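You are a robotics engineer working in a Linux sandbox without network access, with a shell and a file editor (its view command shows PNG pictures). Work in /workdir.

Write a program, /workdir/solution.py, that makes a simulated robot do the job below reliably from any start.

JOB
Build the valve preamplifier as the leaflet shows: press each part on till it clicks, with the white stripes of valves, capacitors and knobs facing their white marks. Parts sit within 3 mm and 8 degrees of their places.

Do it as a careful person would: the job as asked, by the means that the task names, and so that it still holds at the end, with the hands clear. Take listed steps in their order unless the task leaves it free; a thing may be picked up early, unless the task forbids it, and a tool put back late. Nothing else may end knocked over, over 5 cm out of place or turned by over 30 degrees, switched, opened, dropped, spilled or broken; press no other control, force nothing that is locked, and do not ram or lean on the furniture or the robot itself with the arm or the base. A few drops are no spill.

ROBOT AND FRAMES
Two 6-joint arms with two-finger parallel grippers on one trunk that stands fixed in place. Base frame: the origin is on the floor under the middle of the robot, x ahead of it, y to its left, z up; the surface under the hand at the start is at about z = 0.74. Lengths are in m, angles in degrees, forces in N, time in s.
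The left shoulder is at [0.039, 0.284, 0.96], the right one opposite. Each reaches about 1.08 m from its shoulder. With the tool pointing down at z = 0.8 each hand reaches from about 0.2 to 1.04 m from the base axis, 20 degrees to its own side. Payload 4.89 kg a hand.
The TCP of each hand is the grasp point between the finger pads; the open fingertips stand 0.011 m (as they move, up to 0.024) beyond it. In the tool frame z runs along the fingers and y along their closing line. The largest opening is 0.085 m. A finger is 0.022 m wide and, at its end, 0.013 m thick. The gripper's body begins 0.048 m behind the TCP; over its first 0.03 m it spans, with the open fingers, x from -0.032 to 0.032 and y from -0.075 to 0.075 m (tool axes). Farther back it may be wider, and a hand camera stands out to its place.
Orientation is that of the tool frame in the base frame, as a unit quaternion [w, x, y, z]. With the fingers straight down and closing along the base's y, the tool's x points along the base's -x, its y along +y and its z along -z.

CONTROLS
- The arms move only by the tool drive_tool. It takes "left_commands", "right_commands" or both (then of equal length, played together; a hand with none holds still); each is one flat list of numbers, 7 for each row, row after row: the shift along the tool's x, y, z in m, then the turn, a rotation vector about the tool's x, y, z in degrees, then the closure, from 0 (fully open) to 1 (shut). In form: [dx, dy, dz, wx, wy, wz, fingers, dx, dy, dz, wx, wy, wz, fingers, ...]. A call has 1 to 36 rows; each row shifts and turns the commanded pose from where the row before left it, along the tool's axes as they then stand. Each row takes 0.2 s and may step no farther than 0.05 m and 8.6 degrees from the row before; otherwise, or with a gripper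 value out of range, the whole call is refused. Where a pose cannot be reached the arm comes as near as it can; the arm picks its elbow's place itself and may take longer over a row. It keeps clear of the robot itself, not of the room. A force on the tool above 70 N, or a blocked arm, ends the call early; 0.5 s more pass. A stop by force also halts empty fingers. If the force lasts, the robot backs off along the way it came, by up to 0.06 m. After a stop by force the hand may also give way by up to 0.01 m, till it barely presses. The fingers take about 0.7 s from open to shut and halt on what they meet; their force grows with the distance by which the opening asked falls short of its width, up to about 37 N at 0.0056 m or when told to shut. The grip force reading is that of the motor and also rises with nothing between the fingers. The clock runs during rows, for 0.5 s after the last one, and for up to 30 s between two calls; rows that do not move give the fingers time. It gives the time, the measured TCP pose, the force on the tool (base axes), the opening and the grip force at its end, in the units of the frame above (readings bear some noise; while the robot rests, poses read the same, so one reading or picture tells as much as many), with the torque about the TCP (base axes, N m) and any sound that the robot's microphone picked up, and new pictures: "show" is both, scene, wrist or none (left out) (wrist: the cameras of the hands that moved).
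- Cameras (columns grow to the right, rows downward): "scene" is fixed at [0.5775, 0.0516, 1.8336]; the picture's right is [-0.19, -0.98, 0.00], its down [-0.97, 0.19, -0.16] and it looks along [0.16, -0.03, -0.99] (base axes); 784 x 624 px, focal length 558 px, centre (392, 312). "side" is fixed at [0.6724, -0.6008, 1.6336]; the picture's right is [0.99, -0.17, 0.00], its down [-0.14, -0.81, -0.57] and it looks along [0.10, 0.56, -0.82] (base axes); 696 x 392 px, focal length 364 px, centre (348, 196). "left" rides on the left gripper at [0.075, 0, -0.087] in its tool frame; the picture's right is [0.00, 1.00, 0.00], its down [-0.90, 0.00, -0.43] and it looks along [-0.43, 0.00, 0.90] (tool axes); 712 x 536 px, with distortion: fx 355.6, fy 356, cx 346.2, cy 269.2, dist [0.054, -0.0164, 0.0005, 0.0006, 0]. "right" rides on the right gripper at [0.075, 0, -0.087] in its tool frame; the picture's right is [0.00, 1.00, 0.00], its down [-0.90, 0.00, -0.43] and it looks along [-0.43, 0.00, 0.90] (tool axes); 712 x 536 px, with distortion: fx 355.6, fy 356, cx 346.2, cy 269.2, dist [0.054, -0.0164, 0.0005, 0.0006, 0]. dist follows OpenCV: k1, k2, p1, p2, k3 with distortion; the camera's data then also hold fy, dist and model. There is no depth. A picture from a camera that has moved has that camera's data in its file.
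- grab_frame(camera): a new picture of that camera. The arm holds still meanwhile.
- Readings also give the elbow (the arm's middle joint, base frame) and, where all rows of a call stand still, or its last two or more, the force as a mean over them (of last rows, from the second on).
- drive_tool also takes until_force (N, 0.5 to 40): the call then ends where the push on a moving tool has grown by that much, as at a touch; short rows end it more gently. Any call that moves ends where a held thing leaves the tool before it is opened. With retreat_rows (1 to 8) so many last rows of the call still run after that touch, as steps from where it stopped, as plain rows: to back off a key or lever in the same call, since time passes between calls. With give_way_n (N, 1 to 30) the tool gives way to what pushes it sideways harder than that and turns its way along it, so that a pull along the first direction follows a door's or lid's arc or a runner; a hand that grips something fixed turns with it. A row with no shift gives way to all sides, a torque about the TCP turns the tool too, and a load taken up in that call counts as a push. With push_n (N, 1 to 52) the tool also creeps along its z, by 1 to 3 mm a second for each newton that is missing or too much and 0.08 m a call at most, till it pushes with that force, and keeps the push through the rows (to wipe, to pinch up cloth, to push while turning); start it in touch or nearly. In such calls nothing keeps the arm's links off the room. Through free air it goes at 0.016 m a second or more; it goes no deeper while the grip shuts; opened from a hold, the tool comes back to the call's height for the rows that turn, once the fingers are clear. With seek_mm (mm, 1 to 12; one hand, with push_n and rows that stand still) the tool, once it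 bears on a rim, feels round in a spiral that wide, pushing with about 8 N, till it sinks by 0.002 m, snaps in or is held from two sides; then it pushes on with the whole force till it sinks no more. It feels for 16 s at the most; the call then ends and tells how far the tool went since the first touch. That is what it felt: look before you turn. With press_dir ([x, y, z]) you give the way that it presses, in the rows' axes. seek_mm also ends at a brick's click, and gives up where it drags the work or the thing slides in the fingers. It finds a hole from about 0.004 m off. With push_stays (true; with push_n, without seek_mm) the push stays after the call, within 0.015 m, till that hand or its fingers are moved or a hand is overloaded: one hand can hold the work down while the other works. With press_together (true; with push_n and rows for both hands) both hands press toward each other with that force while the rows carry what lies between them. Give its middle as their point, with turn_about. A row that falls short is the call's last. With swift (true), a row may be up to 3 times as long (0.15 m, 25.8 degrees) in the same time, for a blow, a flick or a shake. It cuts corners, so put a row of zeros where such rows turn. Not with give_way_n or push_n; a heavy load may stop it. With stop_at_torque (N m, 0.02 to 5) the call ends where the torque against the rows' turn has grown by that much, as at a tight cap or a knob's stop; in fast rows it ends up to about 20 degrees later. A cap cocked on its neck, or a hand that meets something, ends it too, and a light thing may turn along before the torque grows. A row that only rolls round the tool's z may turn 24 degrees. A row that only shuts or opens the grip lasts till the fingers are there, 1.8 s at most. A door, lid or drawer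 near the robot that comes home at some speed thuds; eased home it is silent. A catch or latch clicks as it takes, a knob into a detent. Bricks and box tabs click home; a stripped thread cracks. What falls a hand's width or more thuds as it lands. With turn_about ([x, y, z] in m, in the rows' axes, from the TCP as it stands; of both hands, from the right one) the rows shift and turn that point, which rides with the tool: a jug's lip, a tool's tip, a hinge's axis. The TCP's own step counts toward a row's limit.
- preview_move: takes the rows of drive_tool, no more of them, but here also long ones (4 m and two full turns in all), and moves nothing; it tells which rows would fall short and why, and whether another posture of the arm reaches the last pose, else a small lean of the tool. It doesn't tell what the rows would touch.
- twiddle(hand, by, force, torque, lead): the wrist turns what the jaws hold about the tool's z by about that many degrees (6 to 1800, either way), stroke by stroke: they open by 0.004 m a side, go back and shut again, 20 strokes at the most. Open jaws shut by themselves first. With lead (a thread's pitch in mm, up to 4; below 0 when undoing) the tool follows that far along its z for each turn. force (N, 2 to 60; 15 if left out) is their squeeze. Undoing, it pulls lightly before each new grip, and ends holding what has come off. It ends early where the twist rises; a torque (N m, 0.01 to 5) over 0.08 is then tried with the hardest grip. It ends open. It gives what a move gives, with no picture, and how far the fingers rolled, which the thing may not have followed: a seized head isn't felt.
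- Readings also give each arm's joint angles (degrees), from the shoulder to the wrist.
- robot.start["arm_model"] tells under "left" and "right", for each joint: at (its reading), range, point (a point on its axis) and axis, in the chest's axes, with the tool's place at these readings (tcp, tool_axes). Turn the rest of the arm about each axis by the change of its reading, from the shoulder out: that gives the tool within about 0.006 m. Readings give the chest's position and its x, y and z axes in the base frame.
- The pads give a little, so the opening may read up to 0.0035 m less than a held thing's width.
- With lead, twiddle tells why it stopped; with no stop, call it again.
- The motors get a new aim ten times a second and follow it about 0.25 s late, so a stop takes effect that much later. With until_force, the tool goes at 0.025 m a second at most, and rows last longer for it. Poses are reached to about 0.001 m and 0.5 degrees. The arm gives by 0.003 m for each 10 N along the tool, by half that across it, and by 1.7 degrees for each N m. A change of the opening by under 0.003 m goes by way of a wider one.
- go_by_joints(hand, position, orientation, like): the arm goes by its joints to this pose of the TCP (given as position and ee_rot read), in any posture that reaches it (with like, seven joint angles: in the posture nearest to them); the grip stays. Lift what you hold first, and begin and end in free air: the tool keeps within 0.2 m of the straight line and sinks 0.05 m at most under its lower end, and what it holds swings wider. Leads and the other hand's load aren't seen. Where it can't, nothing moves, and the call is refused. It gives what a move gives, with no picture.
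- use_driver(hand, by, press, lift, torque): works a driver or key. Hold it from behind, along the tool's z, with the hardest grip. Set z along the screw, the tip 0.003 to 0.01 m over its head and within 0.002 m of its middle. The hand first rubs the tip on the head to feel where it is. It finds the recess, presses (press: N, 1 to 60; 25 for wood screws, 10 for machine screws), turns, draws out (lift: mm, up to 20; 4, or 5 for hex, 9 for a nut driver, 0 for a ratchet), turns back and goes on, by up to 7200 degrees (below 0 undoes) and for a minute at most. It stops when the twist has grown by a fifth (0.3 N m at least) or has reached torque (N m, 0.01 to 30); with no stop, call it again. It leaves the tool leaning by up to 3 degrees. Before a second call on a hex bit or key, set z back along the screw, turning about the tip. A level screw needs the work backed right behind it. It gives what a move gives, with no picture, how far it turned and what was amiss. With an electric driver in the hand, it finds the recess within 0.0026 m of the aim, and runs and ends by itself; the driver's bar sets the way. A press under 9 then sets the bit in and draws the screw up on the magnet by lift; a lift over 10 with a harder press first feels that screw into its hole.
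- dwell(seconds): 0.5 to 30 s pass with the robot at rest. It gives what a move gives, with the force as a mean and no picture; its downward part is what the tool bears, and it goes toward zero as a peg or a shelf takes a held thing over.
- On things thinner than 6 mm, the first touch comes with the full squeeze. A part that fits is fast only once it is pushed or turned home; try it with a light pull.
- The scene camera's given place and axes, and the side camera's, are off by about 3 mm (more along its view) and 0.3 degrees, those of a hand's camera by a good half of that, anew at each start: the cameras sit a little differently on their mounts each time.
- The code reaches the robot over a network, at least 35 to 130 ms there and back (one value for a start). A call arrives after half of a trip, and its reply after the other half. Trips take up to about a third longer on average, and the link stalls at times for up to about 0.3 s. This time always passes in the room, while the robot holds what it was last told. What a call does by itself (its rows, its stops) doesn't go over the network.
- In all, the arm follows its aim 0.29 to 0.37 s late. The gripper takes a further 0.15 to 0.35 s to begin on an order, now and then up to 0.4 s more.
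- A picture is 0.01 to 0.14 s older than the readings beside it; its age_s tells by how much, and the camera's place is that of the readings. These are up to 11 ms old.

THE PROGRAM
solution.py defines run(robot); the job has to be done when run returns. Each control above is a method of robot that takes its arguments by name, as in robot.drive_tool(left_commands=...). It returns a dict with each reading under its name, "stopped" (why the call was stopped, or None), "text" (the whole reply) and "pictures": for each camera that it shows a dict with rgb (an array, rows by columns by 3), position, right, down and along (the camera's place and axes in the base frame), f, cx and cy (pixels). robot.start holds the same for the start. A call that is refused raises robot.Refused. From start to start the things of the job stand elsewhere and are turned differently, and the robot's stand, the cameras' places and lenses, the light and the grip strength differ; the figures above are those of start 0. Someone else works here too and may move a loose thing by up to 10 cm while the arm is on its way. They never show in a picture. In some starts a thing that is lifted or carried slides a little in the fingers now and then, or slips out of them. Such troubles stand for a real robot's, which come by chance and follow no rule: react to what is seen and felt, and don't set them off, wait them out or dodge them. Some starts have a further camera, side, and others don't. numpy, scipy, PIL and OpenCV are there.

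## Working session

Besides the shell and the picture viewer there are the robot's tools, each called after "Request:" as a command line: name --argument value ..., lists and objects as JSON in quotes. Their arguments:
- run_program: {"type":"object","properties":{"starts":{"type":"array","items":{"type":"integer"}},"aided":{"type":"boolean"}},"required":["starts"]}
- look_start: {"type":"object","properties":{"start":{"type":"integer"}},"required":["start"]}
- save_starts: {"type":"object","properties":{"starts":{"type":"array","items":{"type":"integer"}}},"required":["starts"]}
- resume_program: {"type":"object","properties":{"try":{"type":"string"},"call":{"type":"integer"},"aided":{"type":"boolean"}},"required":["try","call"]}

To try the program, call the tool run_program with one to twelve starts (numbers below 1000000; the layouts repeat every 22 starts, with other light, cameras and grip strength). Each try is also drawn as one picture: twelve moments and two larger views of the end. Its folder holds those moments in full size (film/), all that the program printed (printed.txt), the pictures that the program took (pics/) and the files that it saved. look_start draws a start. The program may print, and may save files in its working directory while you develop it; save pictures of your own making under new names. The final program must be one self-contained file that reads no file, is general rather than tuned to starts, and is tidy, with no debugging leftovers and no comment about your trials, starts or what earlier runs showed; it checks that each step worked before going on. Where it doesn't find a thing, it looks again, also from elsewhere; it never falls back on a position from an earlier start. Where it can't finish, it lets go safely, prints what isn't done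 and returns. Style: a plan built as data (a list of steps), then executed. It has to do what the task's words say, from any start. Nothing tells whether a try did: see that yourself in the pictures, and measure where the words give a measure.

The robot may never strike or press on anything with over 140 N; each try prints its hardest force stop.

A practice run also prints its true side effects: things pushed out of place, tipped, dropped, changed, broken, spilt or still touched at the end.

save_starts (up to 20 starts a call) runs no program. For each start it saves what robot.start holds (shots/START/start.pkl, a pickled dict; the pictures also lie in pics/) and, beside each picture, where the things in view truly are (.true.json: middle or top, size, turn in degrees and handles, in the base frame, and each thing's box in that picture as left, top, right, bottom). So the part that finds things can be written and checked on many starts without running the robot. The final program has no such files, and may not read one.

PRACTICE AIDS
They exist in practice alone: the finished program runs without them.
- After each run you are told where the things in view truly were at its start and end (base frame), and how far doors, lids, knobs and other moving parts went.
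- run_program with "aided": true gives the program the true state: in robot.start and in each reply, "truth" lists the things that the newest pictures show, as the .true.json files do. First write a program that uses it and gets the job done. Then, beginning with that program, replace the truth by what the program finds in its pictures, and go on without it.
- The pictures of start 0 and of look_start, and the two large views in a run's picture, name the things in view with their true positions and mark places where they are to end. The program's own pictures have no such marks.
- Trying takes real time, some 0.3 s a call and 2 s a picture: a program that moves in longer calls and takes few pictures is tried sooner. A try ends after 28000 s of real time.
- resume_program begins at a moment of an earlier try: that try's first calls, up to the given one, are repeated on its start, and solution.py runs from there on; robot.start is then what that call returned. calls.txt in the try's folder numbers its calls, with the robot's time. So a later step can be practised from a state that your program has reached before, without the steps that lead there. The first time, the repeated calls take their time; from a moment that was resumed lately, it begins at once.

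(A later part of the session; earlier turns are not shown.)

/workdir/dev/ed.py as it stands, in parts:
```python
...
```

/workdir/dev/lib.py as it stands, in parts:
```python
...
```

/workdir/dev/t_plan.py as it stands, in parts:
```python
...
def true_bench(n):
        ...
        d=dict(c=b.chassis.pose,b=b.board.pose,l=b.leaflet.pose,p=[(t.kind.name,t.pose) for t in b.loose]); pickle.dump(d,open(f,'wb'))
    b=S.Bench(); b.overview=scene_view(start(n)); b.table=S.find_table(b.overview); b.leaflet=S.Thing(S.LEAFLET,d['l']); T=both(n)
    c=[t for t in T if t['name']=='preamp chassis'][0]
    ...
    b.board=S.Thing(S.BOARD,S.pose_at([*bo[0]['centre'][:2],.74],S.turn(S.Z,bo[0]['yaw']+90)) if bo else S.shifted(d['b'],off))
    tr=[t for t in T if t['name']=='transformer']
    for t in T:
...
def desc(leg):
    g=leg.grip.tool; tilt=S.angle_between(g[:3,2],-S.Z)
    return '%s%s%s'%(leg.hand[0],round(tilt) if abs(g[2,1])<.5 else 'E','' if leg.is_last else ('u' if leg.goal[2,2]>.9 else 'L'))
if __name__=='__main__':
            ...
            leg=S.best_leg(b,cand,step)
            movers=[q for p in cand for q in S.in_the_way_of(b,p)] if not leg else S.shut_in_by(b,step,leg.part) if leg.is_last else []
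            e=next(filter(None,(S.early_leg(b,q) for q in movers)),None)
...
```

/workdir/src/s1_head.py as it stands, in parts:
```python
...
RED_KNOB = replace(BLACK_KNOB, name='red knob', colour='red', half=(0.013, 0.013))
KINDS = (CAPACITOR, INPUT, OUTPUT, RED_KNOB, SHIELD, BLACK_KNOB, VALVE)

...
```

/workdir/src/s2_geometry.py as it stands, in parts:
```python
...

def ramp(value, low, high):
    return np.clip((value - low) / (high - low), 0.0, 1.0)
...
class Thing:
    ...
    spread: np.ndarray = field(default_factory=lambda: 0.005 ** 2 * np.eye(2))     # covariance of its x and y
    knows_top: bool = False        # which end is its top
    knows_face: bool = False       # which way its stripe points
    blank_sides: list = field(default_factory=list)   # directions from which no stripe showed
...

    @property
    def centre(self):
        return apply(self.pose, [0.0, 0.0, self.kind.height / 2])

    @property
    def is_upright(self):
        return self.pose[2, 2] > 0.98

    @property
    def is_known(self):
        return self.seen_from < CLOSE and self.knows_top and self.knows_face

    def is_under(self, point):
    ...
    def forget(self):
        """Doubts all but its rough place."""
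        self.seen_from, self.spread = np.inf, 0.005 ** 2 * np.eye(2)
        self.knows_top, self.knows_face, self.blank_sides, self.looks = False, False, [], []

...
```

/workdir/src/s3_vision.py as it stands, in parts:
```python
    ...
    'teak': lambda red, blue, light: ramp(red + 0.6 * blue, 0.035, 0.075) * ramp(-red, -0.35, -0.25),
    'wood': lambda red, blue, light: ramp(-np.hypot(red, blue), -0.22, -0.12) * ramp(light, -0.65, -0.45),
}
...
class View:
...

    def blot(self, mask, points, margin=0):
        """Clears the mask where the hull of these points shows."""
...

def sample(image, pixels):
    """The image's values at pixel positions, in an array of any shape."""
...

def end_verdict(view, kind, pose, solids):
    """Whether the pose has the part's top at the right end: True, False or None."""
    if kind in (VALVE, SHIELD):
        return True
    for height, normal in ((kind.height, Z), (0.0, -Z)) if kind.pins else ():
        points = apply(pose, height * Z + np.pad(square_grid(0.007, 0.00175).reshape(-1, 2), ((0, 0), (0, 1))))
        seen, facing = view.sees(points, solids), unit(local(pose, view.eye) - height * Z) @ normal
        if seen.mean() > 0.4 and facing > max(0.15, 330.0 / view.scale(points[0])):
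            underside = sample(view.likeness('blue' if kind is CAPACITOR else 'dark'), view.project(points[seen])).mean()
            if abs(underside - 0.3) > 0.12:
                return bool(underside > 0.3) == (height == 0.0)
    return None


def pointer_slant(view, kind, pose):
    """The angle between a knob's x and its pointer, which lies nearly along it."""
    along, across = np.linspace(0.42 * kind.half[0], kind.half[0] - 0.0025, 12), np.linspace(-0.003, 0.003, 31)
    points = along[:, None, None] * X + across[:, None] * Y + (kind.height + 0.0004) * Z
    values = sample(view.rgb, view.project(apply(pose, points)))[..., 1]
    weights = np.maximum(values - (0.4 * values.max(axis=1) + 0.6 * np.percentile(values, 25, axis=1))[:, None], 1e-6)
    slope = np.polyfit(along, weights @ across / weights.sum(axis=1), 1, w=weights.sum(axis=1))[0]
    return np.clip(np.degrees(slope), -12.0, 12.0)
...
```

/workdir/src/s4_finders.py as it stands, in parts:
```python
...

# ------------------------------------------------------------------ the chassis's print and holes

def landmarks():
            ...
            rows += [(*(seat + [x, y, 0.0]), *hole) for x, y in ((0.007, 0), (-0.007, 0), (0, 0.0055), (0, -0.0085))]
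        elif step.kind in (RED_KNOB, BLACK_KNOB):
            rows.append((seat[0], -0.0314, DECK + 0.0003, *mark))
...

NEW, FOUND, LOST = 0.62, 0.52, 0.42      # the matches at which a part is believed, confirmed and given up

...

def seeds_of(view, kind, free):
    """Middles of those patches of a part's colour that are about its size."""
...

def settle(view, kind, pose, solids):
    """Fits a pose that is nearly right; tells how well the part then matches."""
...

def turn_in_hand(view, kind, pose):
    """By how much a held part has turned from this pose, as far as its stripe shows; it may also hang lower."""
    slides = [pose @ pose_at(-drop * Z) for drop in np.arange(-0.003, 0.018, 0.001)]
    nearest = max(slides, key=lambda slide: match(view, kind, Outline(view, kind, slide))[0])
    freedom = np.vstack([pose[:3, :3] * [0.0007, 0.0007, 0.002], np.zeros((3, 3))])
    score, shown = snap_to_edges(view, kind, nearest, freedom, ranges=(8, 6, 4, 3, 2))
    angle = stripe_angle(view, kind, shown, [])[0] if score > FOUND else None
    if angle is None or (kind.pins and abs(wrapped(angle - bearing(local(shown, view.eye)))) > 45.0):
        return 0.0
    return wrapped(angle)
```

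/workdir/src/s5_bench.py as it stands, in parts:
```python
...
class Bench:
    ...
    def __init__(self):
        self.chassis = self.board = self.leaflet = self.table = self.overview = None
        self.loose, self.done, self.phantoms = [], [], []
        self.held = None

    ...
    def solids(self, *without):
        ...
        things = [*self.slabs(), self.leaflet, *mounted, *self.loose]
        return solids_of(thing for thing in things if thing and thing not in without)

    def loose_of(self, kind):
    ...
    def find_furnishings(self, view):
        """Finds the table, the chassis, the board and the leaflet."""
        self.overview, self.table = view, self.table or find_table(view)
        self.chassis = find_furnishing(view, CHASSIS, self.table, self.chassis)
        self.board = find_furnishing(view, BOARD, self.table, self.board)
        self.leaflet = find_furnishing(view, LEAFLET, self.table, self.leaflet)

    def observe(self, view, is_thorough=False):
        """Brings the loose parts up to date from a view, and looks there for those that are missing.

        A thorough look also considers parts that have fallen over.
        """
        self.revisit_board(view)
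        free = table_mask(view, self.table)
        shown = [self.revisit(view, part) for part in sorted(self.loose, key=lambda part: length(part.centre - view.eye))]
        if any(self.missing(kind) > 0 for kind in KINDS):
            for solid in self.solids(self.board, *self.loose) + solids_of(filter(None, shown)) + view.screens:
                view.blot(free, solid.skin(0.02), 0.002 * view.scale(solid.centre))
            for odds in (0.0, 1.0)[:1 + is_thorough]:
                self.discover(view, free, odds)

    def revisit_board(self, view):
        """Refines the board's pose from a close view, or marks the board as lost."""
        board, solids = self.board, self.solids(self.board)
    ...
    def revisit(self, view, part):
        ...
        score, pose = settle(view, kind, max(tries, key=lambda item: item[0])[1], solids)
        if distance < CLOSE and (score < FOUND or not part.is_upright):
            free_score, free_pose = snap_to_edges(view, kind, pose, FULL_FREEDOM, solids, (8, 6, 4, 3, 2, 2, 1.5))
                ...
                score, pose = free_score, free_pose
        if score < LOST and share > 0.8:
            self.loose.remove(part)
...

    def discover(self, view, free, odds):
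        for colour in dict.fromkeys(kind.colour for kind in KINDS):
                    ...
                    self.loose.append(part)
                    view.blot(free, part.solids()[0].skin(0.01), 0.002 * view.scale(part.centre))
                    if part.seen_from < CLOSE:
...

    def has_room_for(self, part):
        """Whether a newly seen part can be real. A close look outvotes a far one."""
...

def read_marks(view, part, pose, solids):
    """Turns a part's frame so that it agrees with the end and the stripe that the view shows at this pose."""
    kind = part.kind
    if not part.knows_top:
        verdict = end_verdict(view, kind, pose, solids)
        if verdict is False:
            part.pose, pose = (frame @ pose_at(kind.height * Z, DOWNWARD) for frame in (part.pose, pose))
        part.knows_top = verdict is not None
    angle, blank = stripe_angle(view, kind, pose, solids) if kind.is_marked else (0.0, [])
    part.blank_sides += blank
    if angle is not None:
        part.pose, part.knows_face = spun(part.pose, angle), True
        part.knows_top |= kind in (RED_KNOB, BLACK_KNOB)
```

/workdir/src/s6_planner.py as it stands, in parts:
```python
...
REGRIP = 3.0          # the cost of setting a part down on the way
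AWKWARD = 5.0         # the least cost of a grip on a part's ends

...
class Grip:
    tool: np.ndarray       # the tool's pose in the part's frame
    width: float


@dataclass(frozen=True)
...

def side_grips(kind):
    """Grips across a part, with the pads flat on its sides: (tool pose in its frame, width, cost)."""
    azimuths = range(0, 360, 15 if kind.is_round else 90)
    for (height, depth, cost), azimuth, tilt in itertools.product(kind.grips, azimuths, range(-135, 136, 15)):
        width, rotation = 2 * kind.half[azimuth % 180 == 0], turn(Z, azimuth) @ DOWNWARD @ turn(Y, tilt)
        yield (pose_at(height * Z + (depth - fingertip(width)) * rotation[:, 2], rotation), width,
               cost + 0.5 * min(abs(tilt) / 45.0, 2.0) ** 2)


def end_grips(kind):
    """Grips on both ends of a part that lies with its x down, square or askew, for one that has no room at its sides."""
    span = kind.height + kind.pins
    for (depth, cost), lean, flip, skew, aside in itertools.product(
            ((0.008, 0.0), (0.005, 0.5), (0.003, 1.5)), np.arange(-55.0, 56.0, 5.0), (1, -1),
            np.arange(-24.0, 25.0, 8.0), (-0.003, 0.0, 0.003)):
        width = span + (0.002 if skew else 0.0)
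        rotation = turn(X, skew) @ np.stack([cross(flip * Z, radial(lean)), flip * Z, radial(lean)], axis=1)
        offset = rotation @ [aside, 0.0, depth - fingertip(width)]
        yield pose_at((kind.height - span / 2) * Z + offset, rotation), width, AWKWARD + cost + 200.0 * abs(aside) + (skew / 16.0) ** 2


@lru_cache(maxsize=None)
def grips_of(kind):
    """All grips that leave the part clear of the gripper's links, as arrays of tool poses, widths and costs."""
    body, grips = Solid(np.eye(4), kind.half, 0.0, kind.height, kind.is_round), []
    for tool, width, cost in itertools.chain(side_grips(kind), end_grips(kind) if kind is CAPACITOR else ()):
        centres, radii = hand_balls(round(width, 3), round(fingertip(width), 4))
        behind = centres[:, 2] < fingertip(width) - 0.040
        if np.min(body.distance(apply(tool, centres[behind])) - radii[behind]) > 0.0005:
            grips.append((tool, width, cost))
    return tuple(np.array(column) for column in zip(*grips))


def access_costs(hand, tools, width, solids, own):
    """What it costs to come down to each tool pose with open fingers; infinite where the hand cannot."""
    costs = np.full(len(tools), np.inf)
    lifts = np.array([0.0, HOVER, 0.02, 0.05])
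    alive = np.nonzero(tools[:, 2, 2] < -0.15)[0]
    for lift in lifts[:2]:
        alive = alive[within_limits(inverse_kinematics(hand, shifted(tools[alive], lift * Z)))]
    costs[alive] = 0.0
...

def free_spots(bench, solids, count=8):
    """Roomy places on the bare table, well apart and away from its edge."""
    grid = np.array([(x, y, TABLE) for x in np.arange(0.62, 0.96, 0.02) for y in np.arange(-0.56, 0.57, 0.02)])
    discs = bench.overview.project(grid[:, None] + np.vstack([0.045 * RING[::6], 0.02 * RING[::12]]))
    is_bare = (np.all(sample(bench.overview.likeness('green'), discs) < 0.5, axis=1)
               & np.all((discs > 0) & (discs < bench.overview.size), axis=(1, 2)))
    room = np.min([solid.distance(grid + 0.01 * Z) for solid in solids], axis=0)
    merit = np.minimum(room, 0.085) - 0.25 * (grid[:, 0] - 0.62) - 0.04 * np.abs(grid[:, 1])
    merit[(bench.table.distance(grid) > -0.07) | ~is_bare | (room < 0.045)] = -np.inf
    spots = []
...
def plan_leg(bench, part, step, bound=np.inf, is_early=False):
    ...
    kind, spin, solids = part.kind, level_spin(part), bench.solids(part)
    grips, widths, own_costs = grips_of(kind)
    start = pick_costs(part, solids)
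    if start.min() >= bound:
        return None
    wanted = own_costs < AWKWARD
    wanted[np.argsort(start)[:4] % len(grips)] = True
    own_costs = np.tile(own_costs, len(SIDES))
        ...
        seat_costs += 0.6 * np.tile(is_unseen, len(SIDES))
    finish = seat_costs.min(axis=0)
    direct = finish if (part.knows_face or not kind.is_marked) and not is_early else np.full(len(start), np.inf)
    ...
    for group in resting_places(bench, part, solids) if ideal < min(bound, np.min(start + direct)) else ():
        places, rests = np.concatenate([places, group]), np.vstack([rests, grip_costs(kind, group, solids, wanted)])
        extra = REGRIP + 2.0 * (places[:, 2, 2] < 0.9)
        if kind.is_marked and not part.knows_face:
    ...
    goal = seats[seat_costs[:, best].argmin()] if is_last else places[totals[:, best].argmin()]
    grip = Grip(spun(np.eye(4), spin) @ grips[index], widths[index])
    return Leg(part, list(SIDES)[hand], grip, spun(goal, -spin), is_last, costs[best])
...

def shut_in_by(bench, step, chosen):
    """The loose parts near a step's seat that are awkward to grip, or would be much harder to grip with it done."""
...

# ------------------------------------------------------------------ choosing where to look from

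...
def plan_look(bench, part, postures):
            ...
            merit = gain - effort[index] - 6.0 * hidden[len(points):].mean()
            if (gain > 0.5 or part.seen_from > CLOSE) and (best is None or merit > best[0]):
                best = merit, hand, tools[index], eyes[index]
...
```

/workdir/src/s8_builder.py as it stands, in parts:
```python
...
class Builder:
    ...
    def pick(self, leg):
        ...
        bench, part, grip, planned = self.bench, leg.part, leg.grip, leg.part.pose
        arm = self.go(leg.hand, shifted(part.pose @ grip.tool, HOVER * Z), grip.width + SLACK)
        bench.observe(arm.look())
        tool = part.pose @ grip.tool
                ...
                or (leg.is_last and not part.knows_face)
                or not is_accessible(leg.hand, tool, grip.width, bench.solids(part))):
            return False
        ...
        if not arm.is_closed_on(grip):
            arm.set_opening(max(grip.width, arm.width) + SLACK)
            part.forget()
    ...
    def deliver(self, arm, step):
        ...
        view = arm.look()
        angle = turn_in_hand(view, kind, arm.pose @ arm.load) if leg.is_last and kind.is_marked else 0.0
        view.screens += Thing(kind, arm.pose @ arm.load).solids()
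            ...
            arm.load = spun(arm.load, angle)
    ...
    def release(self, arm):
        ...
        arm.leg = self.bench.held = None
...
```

```bash
cd /workdir/dev; cp -r ../src /tmp/src_v10; grep -h -o "push_n.*" ../runs/00[5-8]*/printed.txt | head -2 | cut -c1-300; grep -h "push" ../runs/010*/log.txt | sed 's/.*push//; s/F \[.*//' | sort | uniq -c; cat > /tmp/e.py <<'E'
from ed import *
# ---- geometry
sub('s2','''    knows_top: bool = False        # which end is its top
''','''    certainty: float = 0.0         # by how much, in all, close looks have favoured its stance over any other
    knows_top: bool = False        # which end is its top
''')
sub('s2','''    @property
    def is_known(self):
        return self.seen_from < CLOSE and self.knows_top and self.knows_face
''','''    @property
    def is_lying(self):
        return abs(self.pose[2, 2]) < 0.5

    @property
    def knows_stance(self):
        return self.certainty > 0.15

    @property
    def is_known(self):
        return self.seen_from < CLOSE and self.knows_stance and self.knows_top and self.knows_face
''')
sub('s2','''        self.seen_from, self.spread = np.inf, 0.005 ** 2 * np.eye(2)
''','''        self.seen_from, self.spread, self.certainty = np.inf, 0.005 ** 2 * np.eye(2), 0.0
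''')
sub('s2','''def ramp(value''','''def flipped(kind, pose):
    """The pose of the same body with its ends swapped."""
    return pose @ pose_at(kind.height * Z, turn(X, 180.0))


def ramp(value''')
# ---- vision
sub('s3','''    'wood': lambda''','''    'foreign': lambda red, blue, light: ramp(np.hypot(red, blue), 0.2, 0.3),
    'wood': lambda''')
block('s3','def end_verdict','def pointer_slant','''def end_verdict(view, kind, pose, solids):
    """Whether the pose has the part's top at the right end: True, False, or None if no end shows well."""
    if kind in (VALVE, SHIELD):
        return True
    for height, normal, is_top in ((kind.height, Z, True), (0.0, -Z, False)):
        points = apply(pose, height * Z + np.pad(square_grid(0.007, 0.00175).reshape(-1, 2), ((0, 0), (0, 1))))
        seen, facing = view.sees(points, solids), unit(local(pose, view.eye) - height * Z) @ normal
        if seen.mean() < 0.6 or facing < max(0.3, 450.0 / view.scale(points[0])):
            continue
        if kind.pins:
            underside = sample(view.likeness('blue' if kind is CAPACITOR else 'dark'), view.project(points[seen])).mean()
            if abs(underside - 0.3) > 0.12:
                return bool(underside < 0.3) == is_top
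        elif stripe_angle(view, kind, pose if is_top else flipped(kind, pose), solids)[0] is not None:
            return is_top
        elif facing > 0.6 and view.sees(apply(pose, height * Z + kind.half[0] * RING), solids).all():
            return not is_top
    return None


''')
# ---- finders
sub('s4','''# ------------------------------------------------------------------ the chassis's print''','''def find_clutter(view, table, furnishings):
    """Boxes round big things on the table that are none of the kit's."""
    foreign = view.likeness('foreign') * table_mask(view, table)
    for solid in furnishings:
        view.blot(foreign, solid.corners(), 0.01 * view.scale(solid.centre))
    size = int(0.08 * view.scale(table.centre))
    patches = cv2.morphologyEx((foreign > 0.5).astype(np.uint8), cv2.MORPH_CLOSE, np.ones((3, 3)))
    contours = cv2.findContours(patches, cv2.RETR_EXTERNAL, cv2.CHAIN_APPROX_SIMPLE)[0]
    patches = cv2.morphologyEx(cv2.fillPoly(patches, contours, 1), cv2.MORPH_OPEN, cv2.getStructuringElement(cv2.MORPH_ELLIPSE, (size, size)))
    boxes = []
    for contour in cv2.findContours(patches, cv2.RETR_EXTERNAL, cv2.CHAIN_APPROX_SIMPLE)[0]:
        middle, sides, yaw = cv2.minAreaRect(view.on_level(contour[:, 0], TABLE + 0.01)[:, :2].astype(np.float32))
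        boxes.append(Solid(pose_at([*middle, TABLE], turn(Z, yaw)), np.array(sides) / 2, 0.0, 0.07))
    return boxes


# ------------------------------------------------------------------ the chassis's print''')
block('s4','NEW, FOUND, LOST','def seeds_of','''SURE, NEW, FOUND, LOST = 0.75, 0.62, 0.52, 0.42      # the matches at which a part is trusted, believed, confirmed and given up


def resting_poses(kind):
    """The ways in which a part may rest with its middle over the origin, and how unlikely each is if it never fell."""
    yaws = np.arange(0.0, 180.0, 15.0)
    standing = [0.0] if kind.is_round else yaws
    poses = [(pose_at(kind.pins * Z, turn(Z, yaw)), 0.0) for yaw in standing if kind is not CAPACITOR]
    if kind.pins and kind is not VALVE:
        poses += [(pose_at(kind.height * Z, turn(Z, yaw) @ DOWNWARD), 0.12) for yaw in standing]
    for roll, yaw in itertools.product((0,) if kind.is_round else (0, 1), np.r_[yaws, yaws + 180.0] if kind is VALVE else yaws):
        rotation = turn(Z, yaw) @ turn(Y, 90.0) @ turn(Z, 90.0 * roll)
        poses.append((pose_at(kind.half[roll] * Z - rotation[:, 2] * kind.height / 2, rotation),
                      0.0 if kind is CAPACITOR else 0.1))
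    return poses


def holes_of(board):
    return [apply(board.pose, [x, y, BOARD.height]) for x, y, _ in BOARD_HOLES] if board else []


def guesses_at(view, kind, pixel, slabs):
    """Poses of a part that would show at this pixel, on the table or on a slab, and how unlikely each is."""
    levels = [(None, 0.0), *((slab, slab.kind.height) for slab in slabs), *((slab, SOCKET_TOP) for slab in slabs if slab.kind is CHASSIS)]
    guesses = []
    for (slab, level), (pose, penalty) in itertools.product(levels, resting_poses(kind)):
        middle = apply(pose, [0.0, 0.0, kind.height / 2])
        place = view.on_level(pixel, TABLE + level + middle[2])
        if [other for other in slabs if other.is_under(place)] == ([slab] if slab else []):
            guesses.append((shifted(pose, place - middle), penalty + (0.06 if slab else 0.0)))
    return guesses


def guesses_in_holes(kind, slabs):
    """For each of the board's holes, the poses of a part that stands with its pins in it."""
    holes = [hole for slab in slabs if slab.kind is BOARD and kind.pins for hole in holes_of(slab)]
    yaws = [0.0] if kind.is_round else np.arange(0.0, 180.0, 15.0)
    return [(hole + kind.height / 2 * Z, [(pose_at(hole, turn(Z, yaw)), 0.0) for yaw in yaws]) for hole in holes]


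''')
block('s4','def settle','def turn_in_hand','''def settle(view, kind, pose, solids, freedom=LEVEL_FREEDOM, reach=0.0):
    """Fits a pose that is nearly right, or right to within a reach; tells how well the part then matches."""
    ranges = [pixels for pixels in (9.0, 6.0) if pixels < reach * view.scale(pose[:3, 3])] + [4.0, 3.0, 2.0, 1.5, 1.5]
    score, pose = snap_to_edges(view, kind, pose, freedom, solids, ranges)
    if kind.colour == 'dark' and pose[2, 2] > 0.98:
        score -= 0.25 * abs(evenness(view, kind, pose) - (kind is BLACK_KNOB))
    return score, pose


def is_same_stance(kind, first, second):
    """Whether two poses put a part's body alike, but for its place on the level."""
    rise = apply(first, kind.height / 2 * Z)[2] - apply(second, kind.height / 2 * Z)[2]
    agreement = first[:3, 2] @ second[:3, 2]
    agreement = agreement if kind is VALVE else abs(agreement) * (kind.is_round or abs(first[:3, 0] @ second[:3, 0]))
    return abs(rise) < 0.008 and agreement > 0.9


def best_fits(view, kind, guesses, reach, solids, count):
    """The guesses that match best, each of another stance, fitted to the view: (match, unlikeliness, pose)."""
    tries, fits = [(*search(view, kind, pose, reach, solids), penalty) for pose, penalty in guesses], []
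    for score, pose, penalty in sorted(tries, key=lambda item: item[2] - item[0]):
        if score > 0.3 and len(fits) < count and not any(is_same_stance(kind, pose, other) for *_, other in fits):
            score, pose = settle(view, kind, pose, solids, reach=0.005)
            fits.append((score, penalty, pose))
    return fits


def find_parts(view, kind, free, slabs, solids, odds):
    """Parts of one kind where the picture is free, in poses no more unlikely than 'odds': (match, kind, pose)."""
    groups = [(guesses_at(view, kind, pixel, slabs), 1.1 * kind.half[0]) for pixel in seeds_of(view, kind, free)]
    groups += [(guesses, 0.008) for middle, guesses in guesses_in_holes(kind, slabs)
               if sample(free, view.project(middle)) > 0.5 and view.sees(middle[None])[0]]
    found = []
    for guesses, reach in groups:
        for score, penalty, pose in best_fits(view, kind, [guess for guess in guesses if guess[1] <= odds], reach, solids, 3):
            hidden = 1.0 - Outline(view, kind, pose, solids).share
            found.append((score - penalty - 0.5 * max(hidden - 0.15, 0.0), kind, pose))
    return found


def likeliest_stance(view, part, slabs, solids, has_fallen):
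    """Weighs a part's fitted pose against all other ways in which it could rest there.

    Gives the best one's match and pose, and its lead over the next.
    """
    kind, pixel = part.kind, view.project(part.centre)
    guesses = guesses_at(view, kind, pixel, slabs)
    for middle, poses in guesses_in_holes(kind, slabs):
        guesses += poses if length(view.project(middle) - pixel) < 0.015 * view.scale(middle) else []
    guesses = [(pose, 0.0 if has_fallen else penalty) for pose, penalty in guesses]
    own = min([penalty for pose, penalty in guesses if is_same_stance(kind, pose, part.pose)], default=0.0)
    fits = [(settle(view, kind, part.pose, solids)[0], own - 0.03, part.pose), *best_fits(view, kind, guesses, 0.012, solids, 4)]
    fits = [(score - penalty - 0.2 * (bool(kind.pins) and abs(pose[2, 2]) > 0.9 and end_verdict(view, kind, pose, solids) is False),
             score, pose) for score, penalty, pose in fits]
    merit, score, pose = max(fits, key=lambda fit: fit[0])
    return score, pose, merit - max([fit[0] for fit in fits if not is_same_stance(kind, fit[2], pose)], default=0.0)


''')
block('s4','def turn_in_hand',None,'''def turn_in_hand(view, kind, pose):
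    """By how much a held knob has turned from this pose, as far as its pointer shows; it may also hang lower."""
    slides = [pose @ pose_at(-drop * Z) for drop in np.arange(-0.003, 0.018, 0.001)]
    nearest = max(slides, key=lambda slide: match(view, kind, Outline(view, kind, slide))[0])
    freedom = np.vstack([pose[:3, :3] * [0.0007, 0.0007, 0.002], np.zeros((3, 3))])
    score, shown = snap_to_edges(view, kind, nearest, freedom, ranges=(8, 6, 4, 3, 2))
    angle = stripe_angle(view, kind, shown, [])[0] if score > FOUND else None
    return 0.0 if angle is None else wrapped(angle)
''')
sub('s1','''KINDS = (''','''KNOBS = (RED_KNOB, BLACK_KNOB)
KINDS = (''')
sub('s4','step.kind in (RED_KNOB, BLACK_KNOB)','step.kind in KNOBS')
sub('s6','kind in (RED_KNOB, BLACK_KNOB)','kind in KNOBS')
# ---- bench
sub('s5','''        self.loose, self.done, self.phantoms = [], [], []
''','''        self.loose, self.done, self.phantoms, self.clutter = [], [], [], []
        self.upset = set()         # the kinds of which a part may have fallen
''')
sub('s5','''        return solids_of(thing for thing in things if thing and thing not in without)
''','''        return solids_of(thing for thing in things if thing and thing not in without) + self.clutter
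''')
sub('s5','''        """Finds the table, the chassis, the board and the leaflet."""
''','''        """Finds the table, the chassis, the board, the leaflet and whatever else is big."""
''')
sub('s5','''        self.leaflet = find_furnishing(view, LEAFLET, self.table, self.leaflet)
''','''        self.leaflet = find_furnishing(view, LEAFLET, self.table, self.leaflet)
        self.clutter = []
        self.clutter = find_clutter(view, self.table, self.solids(*self.loose))
''')
sub('s5','''        A thorough look also considers parts that have fallen over.
''','''        A thorough look also considers parts that have fallen over, or on to the chassis.
''')
sub('s5','''            for solid in self.solids(self.board, *self.loose) + solids_of(filter(None, shown)) + view.screens:
                view.blot(free, solid.skin(0.02), 0.002 * view.scale(solid.centre))
            for odds in (0.0, 1.0)[:1 + is_thorough]:
                self.discover(view, free, odds)
''','''            view.blot_solids(free, self.solids(*self.slabs(), *self.loose) + solids_of(filter(None, shown)) + view.screens)
            self.discover(view, view.blot_solids(free.copy(), self.chassis.solids()), 0.0)
            if is_thorough:
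                self.discover(view, view.blot_solids(free, solids_of(part for part in self.loose if part not in known)), 1.0)
''')
sub('s5','''        shown = [self.revisit(view, part) for part in sorted(self.loose, key=lambda part: length(part.centre - view.eye))]
''','''        known = sorted(self.loose, key=lambda part: length(part.centre - view.eye))
        shown = [self.revisit(view, part) for part in known]
''')
block('s3','    def blot(self','def sample','''    def blot(self, mask, solids, margin=0.002):
        """Clears the mask where these solids show, and gives it back."""
        for solid in solids:
            hull = cv2.convexHull(self.project(solid.skin(0.02)).round().astype(np.int32))
            cv2.fillConvexPoly(mask, hull, 0)
            cv2.polylines(mask, [hull], True, 0, 2 * int(np.ceil(margin * self.scale(solid.centre))))
        return mask


''')
sub('s5','blot_solids','blot',0)
sub('s5','view.blot(free, part.solids()[0].skin(0.01), 0.002 * view.scale(part.centre))','view.blot(free, part.solids())')
sub('s4','''    foreign = view.likeness('foreign') * table_mask(view, table)
    for solid in furnishings:
        view.blot(foreign, solid.corners(), 0.01 * view.scale(solid.centre))
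''','''    foreign = view.blot(view.likeness('foreign') * table_mask(view, table), furnishings, 0.01)
''')
block('s5','''        if distance < CLOSE and (score < FOUND''','''        if score < LOST and share''','''        if distance < CLOSE and share > 0.8 and (score < SURE or not part.knows_stance):
            score, pose = self.reconsider(view, part, pose, solids)
        if distance < CLOSE and (score < FOUND or not Thing(kind, pose).is_upright):
            free_score, free_pose = settle(view, kind, pose, solids, FULL_FREEDOM, 0.005)
            if free_score > max(score + 0.08, SURE) and not Thing(kind, free_pose).is_upright:
                score, pose = free_score, free_pose
''')
sub('s5','''    def discover(self''','''    def reconsider(self, view, part, pose, solids):
        """Lets a close view decide how a part stands or lies; gives the match and the pose that it favours."""
        score, best, lead = likeliest_stance(view, Thing(part.kind, pose), self.slabs(), solids, part.kind in self.upset)
        if not is_same_stance(part.kind, best, pose):
            if score < NEW or (part.knows_stance and lead < 0.1):
                return settle(view, part.kind, pose, solids)
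            looks = part.looks
            part.forget()
            part.pose, part.looks = best, looks[-1:]
        elif best[:3, 2] @ pose[:3, 2] < 0.0:
            best = flipped(part.kind, best)
        part.certainty += lead * (score > FOUND)
        return score, best

    def discover(self''')
block('s5','def read_marks',None,'''def read_marks(view, part, pose, solids):
    """Turns a part's frame so that it agrees with the end and the stripe that the view shows at this pose."""
    kind, verdict = part.kind, end_verdict(view, part.kind, pose, solids)
    if verdict is False:
        part.pose, pose = flipped(kind, part.pose), flipped(kind, pose)
    part.knows_top |= verdict is not None
    angle, blank = stripe_angle(view, kind, pose, solids) if kind.is_marked else (0.0, [])
    part.blank_sides += blank
    if angle is not None:
        part.pose, part.knows_face = spun(part.pose, angle), True
        part.knows_top |= kind in KNOBS
''')
E
python3 /tmp/e.py; grep -n "blot" ../src/*.py | cut -c1-150; cat t_parts.py | head -50
```

```text
     17    
      1   pop 
     14  ok  
    104  ok snap 
../src/s3_vision.py:113:    def blot(self, mask, points, margin=0):
../src/s5_bench.py:46:                view.blot(free, solid.skin(0.02), 0.002 * view.scale(solid.centre))
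../src/s5_bench.py:105:                    view.blot(free, part.solids()[0].skin(0.01), 0.002 * view.scale(part.centre))
from t_big import *
import sys
NAME={S.VALVE:'valve',S.SHIELD:'valve shield',S.INPUT:'transformer',S.OUTPUT:'transformer',S.CAPACITOR:'capacitor',S.BLACK_KNOB:'large knob',S.RED_KNOB:'small knob'}
def both(n):
    out={}
    for m in (n%22,n%22+22):
        if m<40:
            for t in truth(m):
                if not any(t['name']==o['name'] and np.abs(np.array(t['centre'])-o['centre']).max()<.004 for o in out.values()): out[(t['name'],tuple(t['centre']))]=t
    return list(out.values())
if __name__=='__main__':
  for n in map(int,sys.argv[1:]):
    s=start(n); v=scene_view(s); t0=time.time()
    b=S.Bench(); b.find_furnishings(v); b.observe(v)
    T=[t for t in both(n) if t['name'] in NAME.values()]; line=[]; used=[]
    for th in b.loose:
        k=th.kind; t=min(T,key=lambda t:np.hypot(*(np.array(t['centre'][:2])-th.centre[:2])))
        d=np.hypot(*(np.array(t['centre'][:2])-th.centre[:2]))
        ok=t['name']==NAME[k] and d<.018 and (t['tilt']<20)==th.is_upright and abs(t['centre'][2]+(.005 if k.pins and t['tilt']<20 else 0)-th.centre[2])<.004
        if ok: used.append(t)
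        else: line.append('BAD %s %s %s'%(k.name,th.centre.round(2),(t['name'],t['tilt'],t['centre'][2]) if d<.025 else ''))
    for t in T:
        if t not in used and S.sample(v.usable,v.project(np.array(t['centre'])+S.radial([0,90,180,270])*.015)).min()>.5: line.append('MISS %s %s'%(t['name'],t['centre']))
    if line or not b.leaflet: print(n,len(b.loose),len(T),bool(b.leaflet),' | '.join(line),round(time.time()-t0))
    im=s['pictures']['scene']['rgb'][...,::-1].copy(); im=cv2.resize(im,None,fx=2,fy=2,interpolation=cv2.INTER_CUBIC)
    for t in b.loose+[b.leaflet]:
        if t: draw(im,v,t,(255,0,255) if t.kind is S.VALVE else (0,255,0),2)
    cv2.imwrite(f'/tmp/det{n}.png',im)Traceback (most recent call last):
  File "/tmp/e.py", line 1, in <module>
    from ed import *
ModuleNotFoundError: No module named 'ed'
```

```bash
cd /workdir/dev; PYTHONPATH=. python3 /tmp/e.py; cat > /tmp/e2.py <<'E'
from ed import *
block('s5','    def observe','    def revisit_board','''    def observe(self, view, is_thorough=False):
        """Brings the loose parts up to date from a view, and looks there for those that are missing.

        A thorough look also considers parts that have fallen over, or on to the chassis.
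        """
        self.revisit_board(view)
        shown = [self.revisit(view, part) for part in sorted(self.loose, key=lambda part: length(part.centre - view.eye))]
        missing = {kind for kind in KINDS if self.missing(kind) > 0}
        if missing:
            covers = self.solids(*self.slabs(), *self.loose) + solids_of(filter(None, shown)) + view.screens
            free = view.blot(table_mask(view, self.table), covers)
            self.discover(view, free, 0.0, view.blot(np.ones_like(free), self.chassis.solids()))
            if is_thorough or missing & self.upset:
                self.discover(view, free, 1.0)

''')
block('s5','    def reconsider','    def has_room_for','''    def reconsider(self, view, part, pose, solids):
        """Lets a close view decide how a part stands or lies; gives the match and the pose that it favours."""
        kind = part.kind
        score, best, lead = likeliest_stance(view, Thing(kind, pose), self.slabs(), solids, kind in self.upset)
        if is_same_stance(kind, best, pose):
            best = best if best[:3, 2] @ pose[:3, 2] > 0.0 else flipped(kind, best)
            best = spun(best, bearing(pose[:3, 0] @ best[:3, :3]) if kind.is_round else 180.0 * (pose[:3, 0] @ best[:3, 0] < 0.0))
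        elif score < NEW or (part.knows_stance and lead < 0.1):
            return settle(view, kind, pose, solids)
        else:
            part.forget()
            part.pose = best
        part.certainty += lead * (score > FOUND)
        return score, best

    def discover(self, view, free, odds, region=1.0):
        """Adds the missing parts that show where the picture is free, and marks those places as taken."""
        for colour in dict.fromkeys(kind.colour for kind in KINDS):
            kinds = [kind for kind in KINDS if kind.colour == colour]
            if all(self.missing(kind) <= 0 for kind in kinds):
                continue
            solids = self.solids(self.board)
            found = [fit for kind in kinds for fit in find_parts(view, kind, free * region, self.slabs(), solids, odds)]
            for score, kind, pose in sorted(found, key=lambda fit: -fit[0]):
                part = Thing(kind, pose)
                part.seen_from, part.spread = length(part.centre - view.eye), view.spread(part.centre)
                if score > NEW and sample(free * region, view.project(part.centre)) > 0.5 and self.has_room_for(part):
                    self.loose.append(part)
                    view.blot(free, part.solids())
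                    if part.seen_from < CLOSE:
                        read_marks(view, part, pose, solids)

''')
sub('s2','self.knows_top, self.knows_face, self.blank_sides, self.looks = False, False, [], []','self.knows_top, self.knows_face, self.blank_sides, self.looks = False, False, [], self.looks[-1:]')
# ---- planner
sub('s6',"AWKWARD = 5.0         # the least cost of a grip on a part's ends","AWKWARD = 5.0         # the least cost of a grip that only serves to lay a part down elsewhere")
sub('s6','''    width: float

''','''    width: float           # between the pads when they hold the part
    opening: float         # between the pads as they come and go

''')
block('s6','def side_grips','def free_spots','''def side_grips(kind):
    """Grips across a part, with the pads flat on its sides, and their costs."""
    azimuths = range(0, 360, 15 if kind.is_round else 90)
    for (height, depth, cost), azimuth, tilt in itertools.product(kind.grips, azimuths, range(-135, 136, 15)):
        width, rotation = 2 * kind.half[azimuth % 180 == 0], turn(Z, azimuth) @ DOWNWARD @ turn(Y, tilt)
        tool = pose_at(height * Z + (depth - fingertip(width)) * rotation[:, 2], rotation)
        yield Grip(tool, width, width + SLACK), cost + 0.5 * min(abs(tilt) / 45.0, 2.0) ** 2


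def skewed_grips(kind):
    """Grips on a round part that lies with its x down: near an end, or askew, so that it turns as the fingers close."""
    radius, heights = kind.half[0], (0.005, kind.height / 2, kind.height - 0.005)
    for height, (depth, cost), lean, flip, skew in itertools.product(
            heights, ((0.006, 0.0), (0.002, 1.0)), np.arange(-50.0, 51.0, 10.0), (1, -1), np.arange(-36.0, 37.0, 12.0)):
        if height == heights[1] or not skew:
            along = turn(Y, lean) @ X
            rotation = turn(X, skew) @ np.stack([cross(flip * Y, along), flip * Y, along], axis=1)
            span = 2 * radius / np.cos(np.radians(skew)) + 0.022 * abs(np.tan(np.radians(skew)))
            tool = pose_at(height * Z + (depth - fingertip(2 * radius)) * rotation[:, 2], rotation)
            yield Grip(tool, 2 * radius, span + SLACK), AWKWARD + cost + 0.5 * (height != heights[1]) + (skew / 24.0) ** 2


def end_grips(kind):
    """Grips on both ends of a part that lies with its x down, for one that has no room at its sides."""
    span = kind.height + kind.pins
    for (depth, cost), lean, flip, skew, aside in itertools.product(
            ((0.008, 0.0), (0.005, 0.5), (0.003, 1.5)), np.arange(-55.0, 56.0, 5.0), (1, -1),
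            np.arange(-24.0, 25.0, 8.0), (-0.003, 0.0, 0.003)):
        rotation = turn(X, skew) @ np.stack([cross(flip * Z, radial(lean)), flip * Z, radial(lean)], axis=1)
        tool = pose_at((kind.height - span / 2) * Z + rotation @ [aside, 0.0, depth - fingertip(span)], rotation)
        yield Grip(tool, span, span + SLACK + (0.002 if skew else 0.0)), AWKWARD + 1.0 + cost + 200.0 * abs(aside) + (skew / 16.0) ** 2


@lru_cache(maxsize=None)
def grips_of(kind):
    """All grips that leave the part clear of the gripper's links, as arrays: tool poses, widths and openings, costs."""
    body, grips = Solid(np.eye(4), kind.half, 0.0, kind.height, kind.is_round), []
    for grip, cost in itertools.chain(side_grips(kind), skewed_grips(kind) if kind in (CAPACITOR, VALVE, SHIELD) else (),
                                      end_grips(kind) if kind is CAPACITOR else ()):
        centres, radii = hand_balls(round(grip.width, 3), round(fingertip(grip.width), 4))
        behind = centres[:, 2] < fingertip(grip.width) - 0.040
        if np.min(body.distance(apply(grip.tool, centres[behind])) - radii[behind]) > 0.0005:
            grips.append((grip.tool, (grip.width, grip.opening), cost))
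    return tuple(np.array(column) for column in zip(*grips))


def access_costs(hand, tools, width, opening, solids, own):
    """What it costs to come down to each tool pose with open fingers; infinite where the hand cannot."""
    costs = np.full(len(tools), np.inf)
    lifts = np.array([0.0, HOVER, 0.02, 0.05])
    alive = np.nonzero(tools[:, 2, 2] < -0.15)[0]
    for lift in lifts[:2]:
        alive = alive[within_limits(inverse_kinematics(hand, shifted(tools[alive], lift * Z)))]
    costs[alive] = 0.0
    for lift in lifts:
        if not len(alive):
            break
        poses = shifted(tools[alive], lift * Z)
        joints = inverse_kinematics(hand, poses)
        centres, radii = robot_balls(hand, poses, joints, opening, fingertip(width))
        is_pad = radii == 0.0
        gaps = np.minimum(clearance(centres[:, is_pad], radii[is_pad], solids, 0.008),
                          clearance(centres[:, ~is_pad], radii[~is_pad], solids + own_body(hand), 0.011) - 0.003)
        cost = 3.0 * (1.0 - gaps / 0.008) ** 2 + 0.04 * np.maximum(30.0 - joints[:, 2], 0.0) + 0.002 * np.abs(joints[:, 5])
        cost[(gaps < 0.0015) | (clearance(centres, radii, own, 0.001) < 0.001)] = np.inf
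        costs[alive] = np.maximum(costs[alive], cost)
        alive = alive[np.isfinite(cost)]
    return costs


def is_accessible(hand, tool, grip, solids):
    return np.isfinite(access_costs(hand, tool[None], grip.width, grip.opening, solids, [])[0])


def grip_costs(kind, poses, solids, wanted):
    """The cost of each wanted grip, with each hand, on a part at each of these poses, which differ only in yaw."""
    grips, gaps, _ = grips_of(kind)
    costs = np.full((len(poses), len(SIDES), len(grips)), np.inf)
    own = Thing(kind, poses[0]).solids() if len(poses) == 1 or (kind.is_round and poses[0][2, 2] > 0.98) else ()
    for gap in np.unique(gaps[wanted], axis=0):
        chosen = wanted & np.all(gaps == gap, axis=1)
        tools = (np.array(poses)[:, None] @ grips[chosen]).reshape(-1, 4, 4)
        keys = np.round(tools[:, :3].reshape(-1, 12), 4) @ np.sqrt(np.arange(2.0, 14.0)) ** np.pi
        _, firsts, copies = np.unique(keys, return_index=True, return_inverse=True)
        for index, hand in enumerate(SIDES):
            costs[:, index, chosen] = access_costs(hand, tools[firsts], *gap, solids, own)[copies].reshape(len(poses), -1)
    return costs.reshape(len(poses), -1)


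def level_spin(part):
    """The spin that makes a lying round part's y level, so that one of its grips is level too."""
    return bearing(-part.pose[2, :3]) if part.kind.is_round and abs(part.pose[2, 2]) < 0.98 else 0.0


def pick_costs(part, solids):
    """The cost of each grip, with each hand, on a part where it is. Awkward grips count only if no other is cheap."""
    own_costs, poses = grips_of(part.kind)[2], [spun(part.pose, level_spin(part))]
    for limit in (AWKWARD, np.inf):
        costs = grip_costs(part.kind, poses, solids, own_costs < limit)[0] + np.tile(own_costs, len(SIDES))
        if costs.min() < AWKWARD or not part.is_lying:
            break
    return costs


''')
sub('s6','''    discs = bench.overview.project(grid[:, None] + np.vstack([0.045 * RING[::6], 0.02 * RING[::12]]))
    is_bare = (np.all(sample(bench.overview.likeness('green'), discs) < 0.5, axis=1)
               & np.all((discs > 0) & (discs < bench.overview.size), axis=(1, 2)))
''','''    is_seen = np.all(bench.overview.sees(grid[:, None] + 0.045 * RING[::6]), axis=1)
''')
sub('s6','~is_bare','~is_seen')
sub('s6','''    grips, widths, own_costs = grips_of(kind)
    start''','''    grips, gaps, own_costs = grips_of(kind)
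    start''')
block('s6','    wanted = own_costs < AWKWARD\n','    finish = seat','''    is_exact = own_costs < AWKWARD
    is_wanted = is_exact | np.isin(np.arange(len(grips)), np.argsort(start)[:4] % len(grips))
    own_costs = np.tile(own_costs, len(SIDES))
    seats = spun(bench.seat(step), [spin] if kind.is_marked else np.arange(0.0, 360.0, 15.0 if kind.is_round else 180.0))
    seat_costs = grip_costs(kind, seats, solids, is_exact)
''')
sub('s6','''        places, rests = np.concatenate([places, group]), np.vstack([rests, grip_costs(kind, group, solids, wanted)])
''','''        places = np.concatenate([places, group])
        rests = np.vstack([rests, grip_costs(kind, group, solids, is_exact if group[0, 2, 2] > 0.9 else is_wanted)])
''')
sub('s6','grips[index], widths[index])','grips[index], *gaps[index])')
block('s6','def shut_in_by','# ------------------------------------------------------------------ choosing where to look','''def soon_shut_in(bench):
    """The loose parts near the chassis that are awkward to grip, or will be much harder to grip when their turn comes."""
    solids = bench.solids(*bench.loose)
    for part in bench.loose:
        if bench.chassis.solids()[0].distance(part.centre) < 0.16:
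            last = max(index for index, step in enumerate(PLAN) if step.kind is part.kind)
            built = solids_of(Thing(step.kind, bench.seat(step)) for step in PLAN[:last] if step not in bench.done)
            later = pick_costs(part, solids + built).min()
            if later > 3.5 and later > min(pick_costs(part, solids).min() + 1.5, AWKWARD):
                yield part


def in_the_way_of(bench, part):
    """The loose parts round one that cannot be gripped because of them, the most hindering first."""
    others = [other for other in bench.loose if other is not part and length(other.centre - part.centre) < 0.28]
    if not np.isfinite(pick_costs(part, bench.solids(part, *others)).min()):
        return []
    return sorted(others, key=lambda other: (pick_costs(part, bench.solids(part, other)).min(),
                                             length(other.centre - part.centre)))


def choose_leg(bench, parts, step):
    """The next carry for a step: one of these parts, or first a part that is in the way or would be shut in."""
    leg = best_leg(bench, parts, step)
    if leg is None:
        others = (other for part in parts for other in in_the_way_of(bench, part))
    else:
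        others = (other for other in soon_shut_in(bench) if other is not leg.part) if leg.is_last else ()
    leg = next(filter(None, (early_leg(bench, other) for other in others)), leg)
    if leg is None:
        raise Setback(f'no grip brings a {step.kind.name} to its seat')
    return leg


''')
sub('s6','if (gain > 0.5 or part.seen_from > CLOSE) and','if (gain > 0.5 or part.seen_from > CLOSE or not part.knows_stance) and')
# ---- builder
sub('s8','grip.width + SLACK)\n        bench.observe','grip.opening)\n        bench.observe')
sub('s8','is_accessible(leg.hand, tool, grip.width, ','is_accessible(leg.hand, tool, grip, ')
sub('s8','leg.grip.width, bench.solids()','leg.grip, bench.solids()')
sub('s8','max(grip.width, arm.width) + SLACK','max(grip.opening, arm.width + SLACK)')
sub('s8','arm.set_opening(arm.leg.grip.width + SLACK)','arm.set_opening(arm.leg.grip.opening)')
sub('s8','leg.is_last and kind.is_marked else','leg.is_last and kind in KNOBS else')
E
PYTHONPATH=. python3 /tmp/e2.py; sed -i 's/S.shut_in_by(b,step,leg.part)/(q for q in S.soon_shut_in(b) if q is not leg.part)/; s/b.table=S.find_table(b.overview);/b.table=S.find_table(b.overview);/' t_plan.py; python3 - <<'E'
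import re
s=open('t_plan.py').read()
s=s.replace("    tr=[t for t in T","    b.clutter=S.find_clutter(b.overview,b.table,b.solids())\n    tr=[t for t in T")
s=s.replace("round(tilt) if abs(g[2,1])<.5 else 'E'","round(tilt) if abs(g[2,1])<.05 else 'E' if abs(g[2,1])>.8 else 'S%d'%np.degrees(np.arcsin(g[2,1]))")
open('t_plan.py','w').write(s)
E
cat t_big.py | head -20; (timeout 550 python3 t_parts.py $(seq 0 21) > /tmp/p1.txt 2>&1 &) ; timeout 550 python3 t_plan.py 13 4 6 5; cat /tmp/p1.txt
```

```text
from lib import *
import cv2,time
from mont import mont
def scene_view(s,cam='scene'):
    v=S.View(s['pictures'][cam])
    for h in S.SIDES:
        q=np.delete(s[h+'_joint angles'],2)[None]; T=S.forward_kinematics(h,q)[0]
        c,r=S.robot_balls(h,T,q,.085)
        for p,rad in zip(c[0],r):
            cv2.circle(v.usable,tuple(v.project(p).round().astype(int).tolist()),int((rad+.015)*v.scale(p)),0,-1)
    return v
def draw(im,v,t,col,k=1):
    o=S.Outline(v,t.kind,t.pose)
    for p in (o.pixels+.5)*k: cv2.circle(im,(int(p[0]),int(p[1])),0 if k==1 and t.kind in S.KINDS else 1,col,-1)
if __name__=='__main__':
  ims=[]
  for n in range(40):
    s=start(n); v=scene_view(s); t0=time.time()
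    L=S.find_leaflet(v); C=S.find_slab(v,S.CHASSIS); B=S.find_slab(v,S.BOARD,C.solids())
    T={t['name']:t for t in truth(n)}
13 16 l0u>r30 l30u>l0 l60u>l30 FAIL(start [ 1.03 -0.01  0.75]) 39
4 18 [red k r15u 0.6]>r0 r15u>r0 l75u>l0 l75u>r15 49
6 19 [valve l30u 1.1]>[yello r30u 0.3]>l30 l45u>l0 l60u>l30 r30u>r0 44
5 17 l15u>r0 l60u>r15 l75u>r15 46
```

```bash
cd /workdir/dev; cat > /tmp/a.py <<'E'
import sys; sys.path.insert(0,'/workdir/dev')
from t_plan import *
b=true_bench(13); p=[p for p in b.loose if p.kind is S.CAPACITOR and p.centre[0]>1][0]
print(p.centre.round(3),p.pose[:3,2].round(2),S.local(b.chassis.pose,p.centre).round(3),[ (c.centre.round(2),c.half.round(2)) for c in b.clutter])
G,gaps,cost=S.grips_of(p.kind); P=S.spun(p.pose,S.level_spin(p)); T=P@G
names={'chassis':b.chassis.solids(),'leaflet':b.leaflet.solids(),'board':b.board.solids(),'loose':S.solids_of(q for q in b.loose if q is not p),'none':[]}
for h in S.SIDES:
    ok=S.within_limits(S.inverse_kinematics(h,T))&S.within_limits(S.inverse_kinematics(h,S.shifted(T,.1*S.Z)))&(T[:,2,2]<-.15)
    rows=[]
    for i in np.nonzero(ok)[0]:
        j=S.inverse_kinematics(h,T[i:i+1]); c,r=S.robot_balls(h,T[i:i+1],j,gaps[i,1],S.fingertip(gaps[i,0]))
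        d={k:float(S.clearance(c,r,v)[0]) for k,v in names.items()}; d['own']=float(S.clearance(c+[0,0,0],r,p.solids())[0])
        rows.append((min(d.values()),cost[i],gaps[i].round(3).tolist(),round(float(np.degrees(np.arccos(-T[i,2,2])))),round(j[0,2]),{k:round(1000*v,1) for k,v in d.items()}))
    rows.sort(key=lambda r:-r[0]); print(h,ok.sum())
    for r in rows[:5]: print('  ',r[1:])
E
python3 /tmp/a.py; cat /tmp/p1.txt
```

```text
[ 1.029 -0.013  0.753] [-0.17  0.98  0.  ] [-0.205 -0.083  0.013] [(array([0.87, 0.53, 0.78]), array([0.07, 0.08, 0.04]))]
left 105
   (np.float64(2.388888888888889), [0.026, 0.035], 41, 17, {'chassis': -7.1, 'leaflet': -6.1, 'board': -6.1, 'loose': -6.1, 'none': -6.1, 'own': -6.1})
   (np.float64(2.388888888888889), [0.026, 0.035], 41, 17, {'chassis': -7.1, 'leaflet': -6.1, 'board': -6.1, 'loose': -6.1, 'none': -6.1, 'own': -6.1})
   (np.float64(2.888888888888889), [0.026, 0.035], 41, 18, {'chassis': -8.8, 'leaflet': -3.8, 'board': -3.8, 'loose': -3.8, 'none': -3.8, 'own': -3.8})
   (np.float64(2.888888888888889), [0.026, 0.035], 41, 18, {'chassis': -8.8, 'leaflet': -3.8, 'board': -3.8, 'loose': -3.8, 'none': -3.8, 'own': -3.8})
   (np.float64(9.35), [0.053, 0.064], 45, 12, {'chassis': -9.0, 'leaflet': 4.0, 'board': 4.0, 'loose': -1.6, 'none': 4.0, 'own': 3.5})
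right 345
   (np.float64(7.5), [0.053, 0.064], 35, 13, {'chassis': 0.8, 'leaflet': 2.8, 'board': 2.8, 'loose': 2.8, 'none': 2.8, 'own': 2.8})
   (np.float64(8.5), [0.053, 0.064], 35, 14, {'chassis': 0.6, 'leaflet': 4.4, 'board': 4.4, 'loose': 4.4, 'none': 4.4, 'own': 2.9})
   (np.float64(9.1), [0.053, 0.064], 35, 17, {'chassis': -0.5, 'leaflet': 2.7, 'board': 2.7, 'loose': 2.7, 'none': 2.7, 'own': 2.7})
   (np.float64(8.1), [0.053, 0.064], 35, 16, {'chassis': -0.7, 'leaflet': 1.1, 'board': 1.1, 'loose': 1.1, 'none': 1.1, 'own': 1.1})
   (np.float64(7.75), [0.053, 0.064], 40, 14, {'chassis': -1.8, 'leaflet': 3.8, 'board': 3.8, 'loose': 3.8, 'none': 3.8, 'own': 3.8})
0 13 14 True MISS valve [0.627, 0.238, 0.78] 9
3 13 14 True MISS valve [0.636, 0.217, 0.78] 9
12 13 14 True MISS valve [0.63, -0.047, 0.78] 8
13 13 14 True MISS valve [0.622, -0.033, 0.78] 7
17 14 14 True BAD capacitor [0.96 0.31 0.75] ('capacitor', 67, 0.758) | MISS capacitor [0.962, 0.315, 0.758] 9
```

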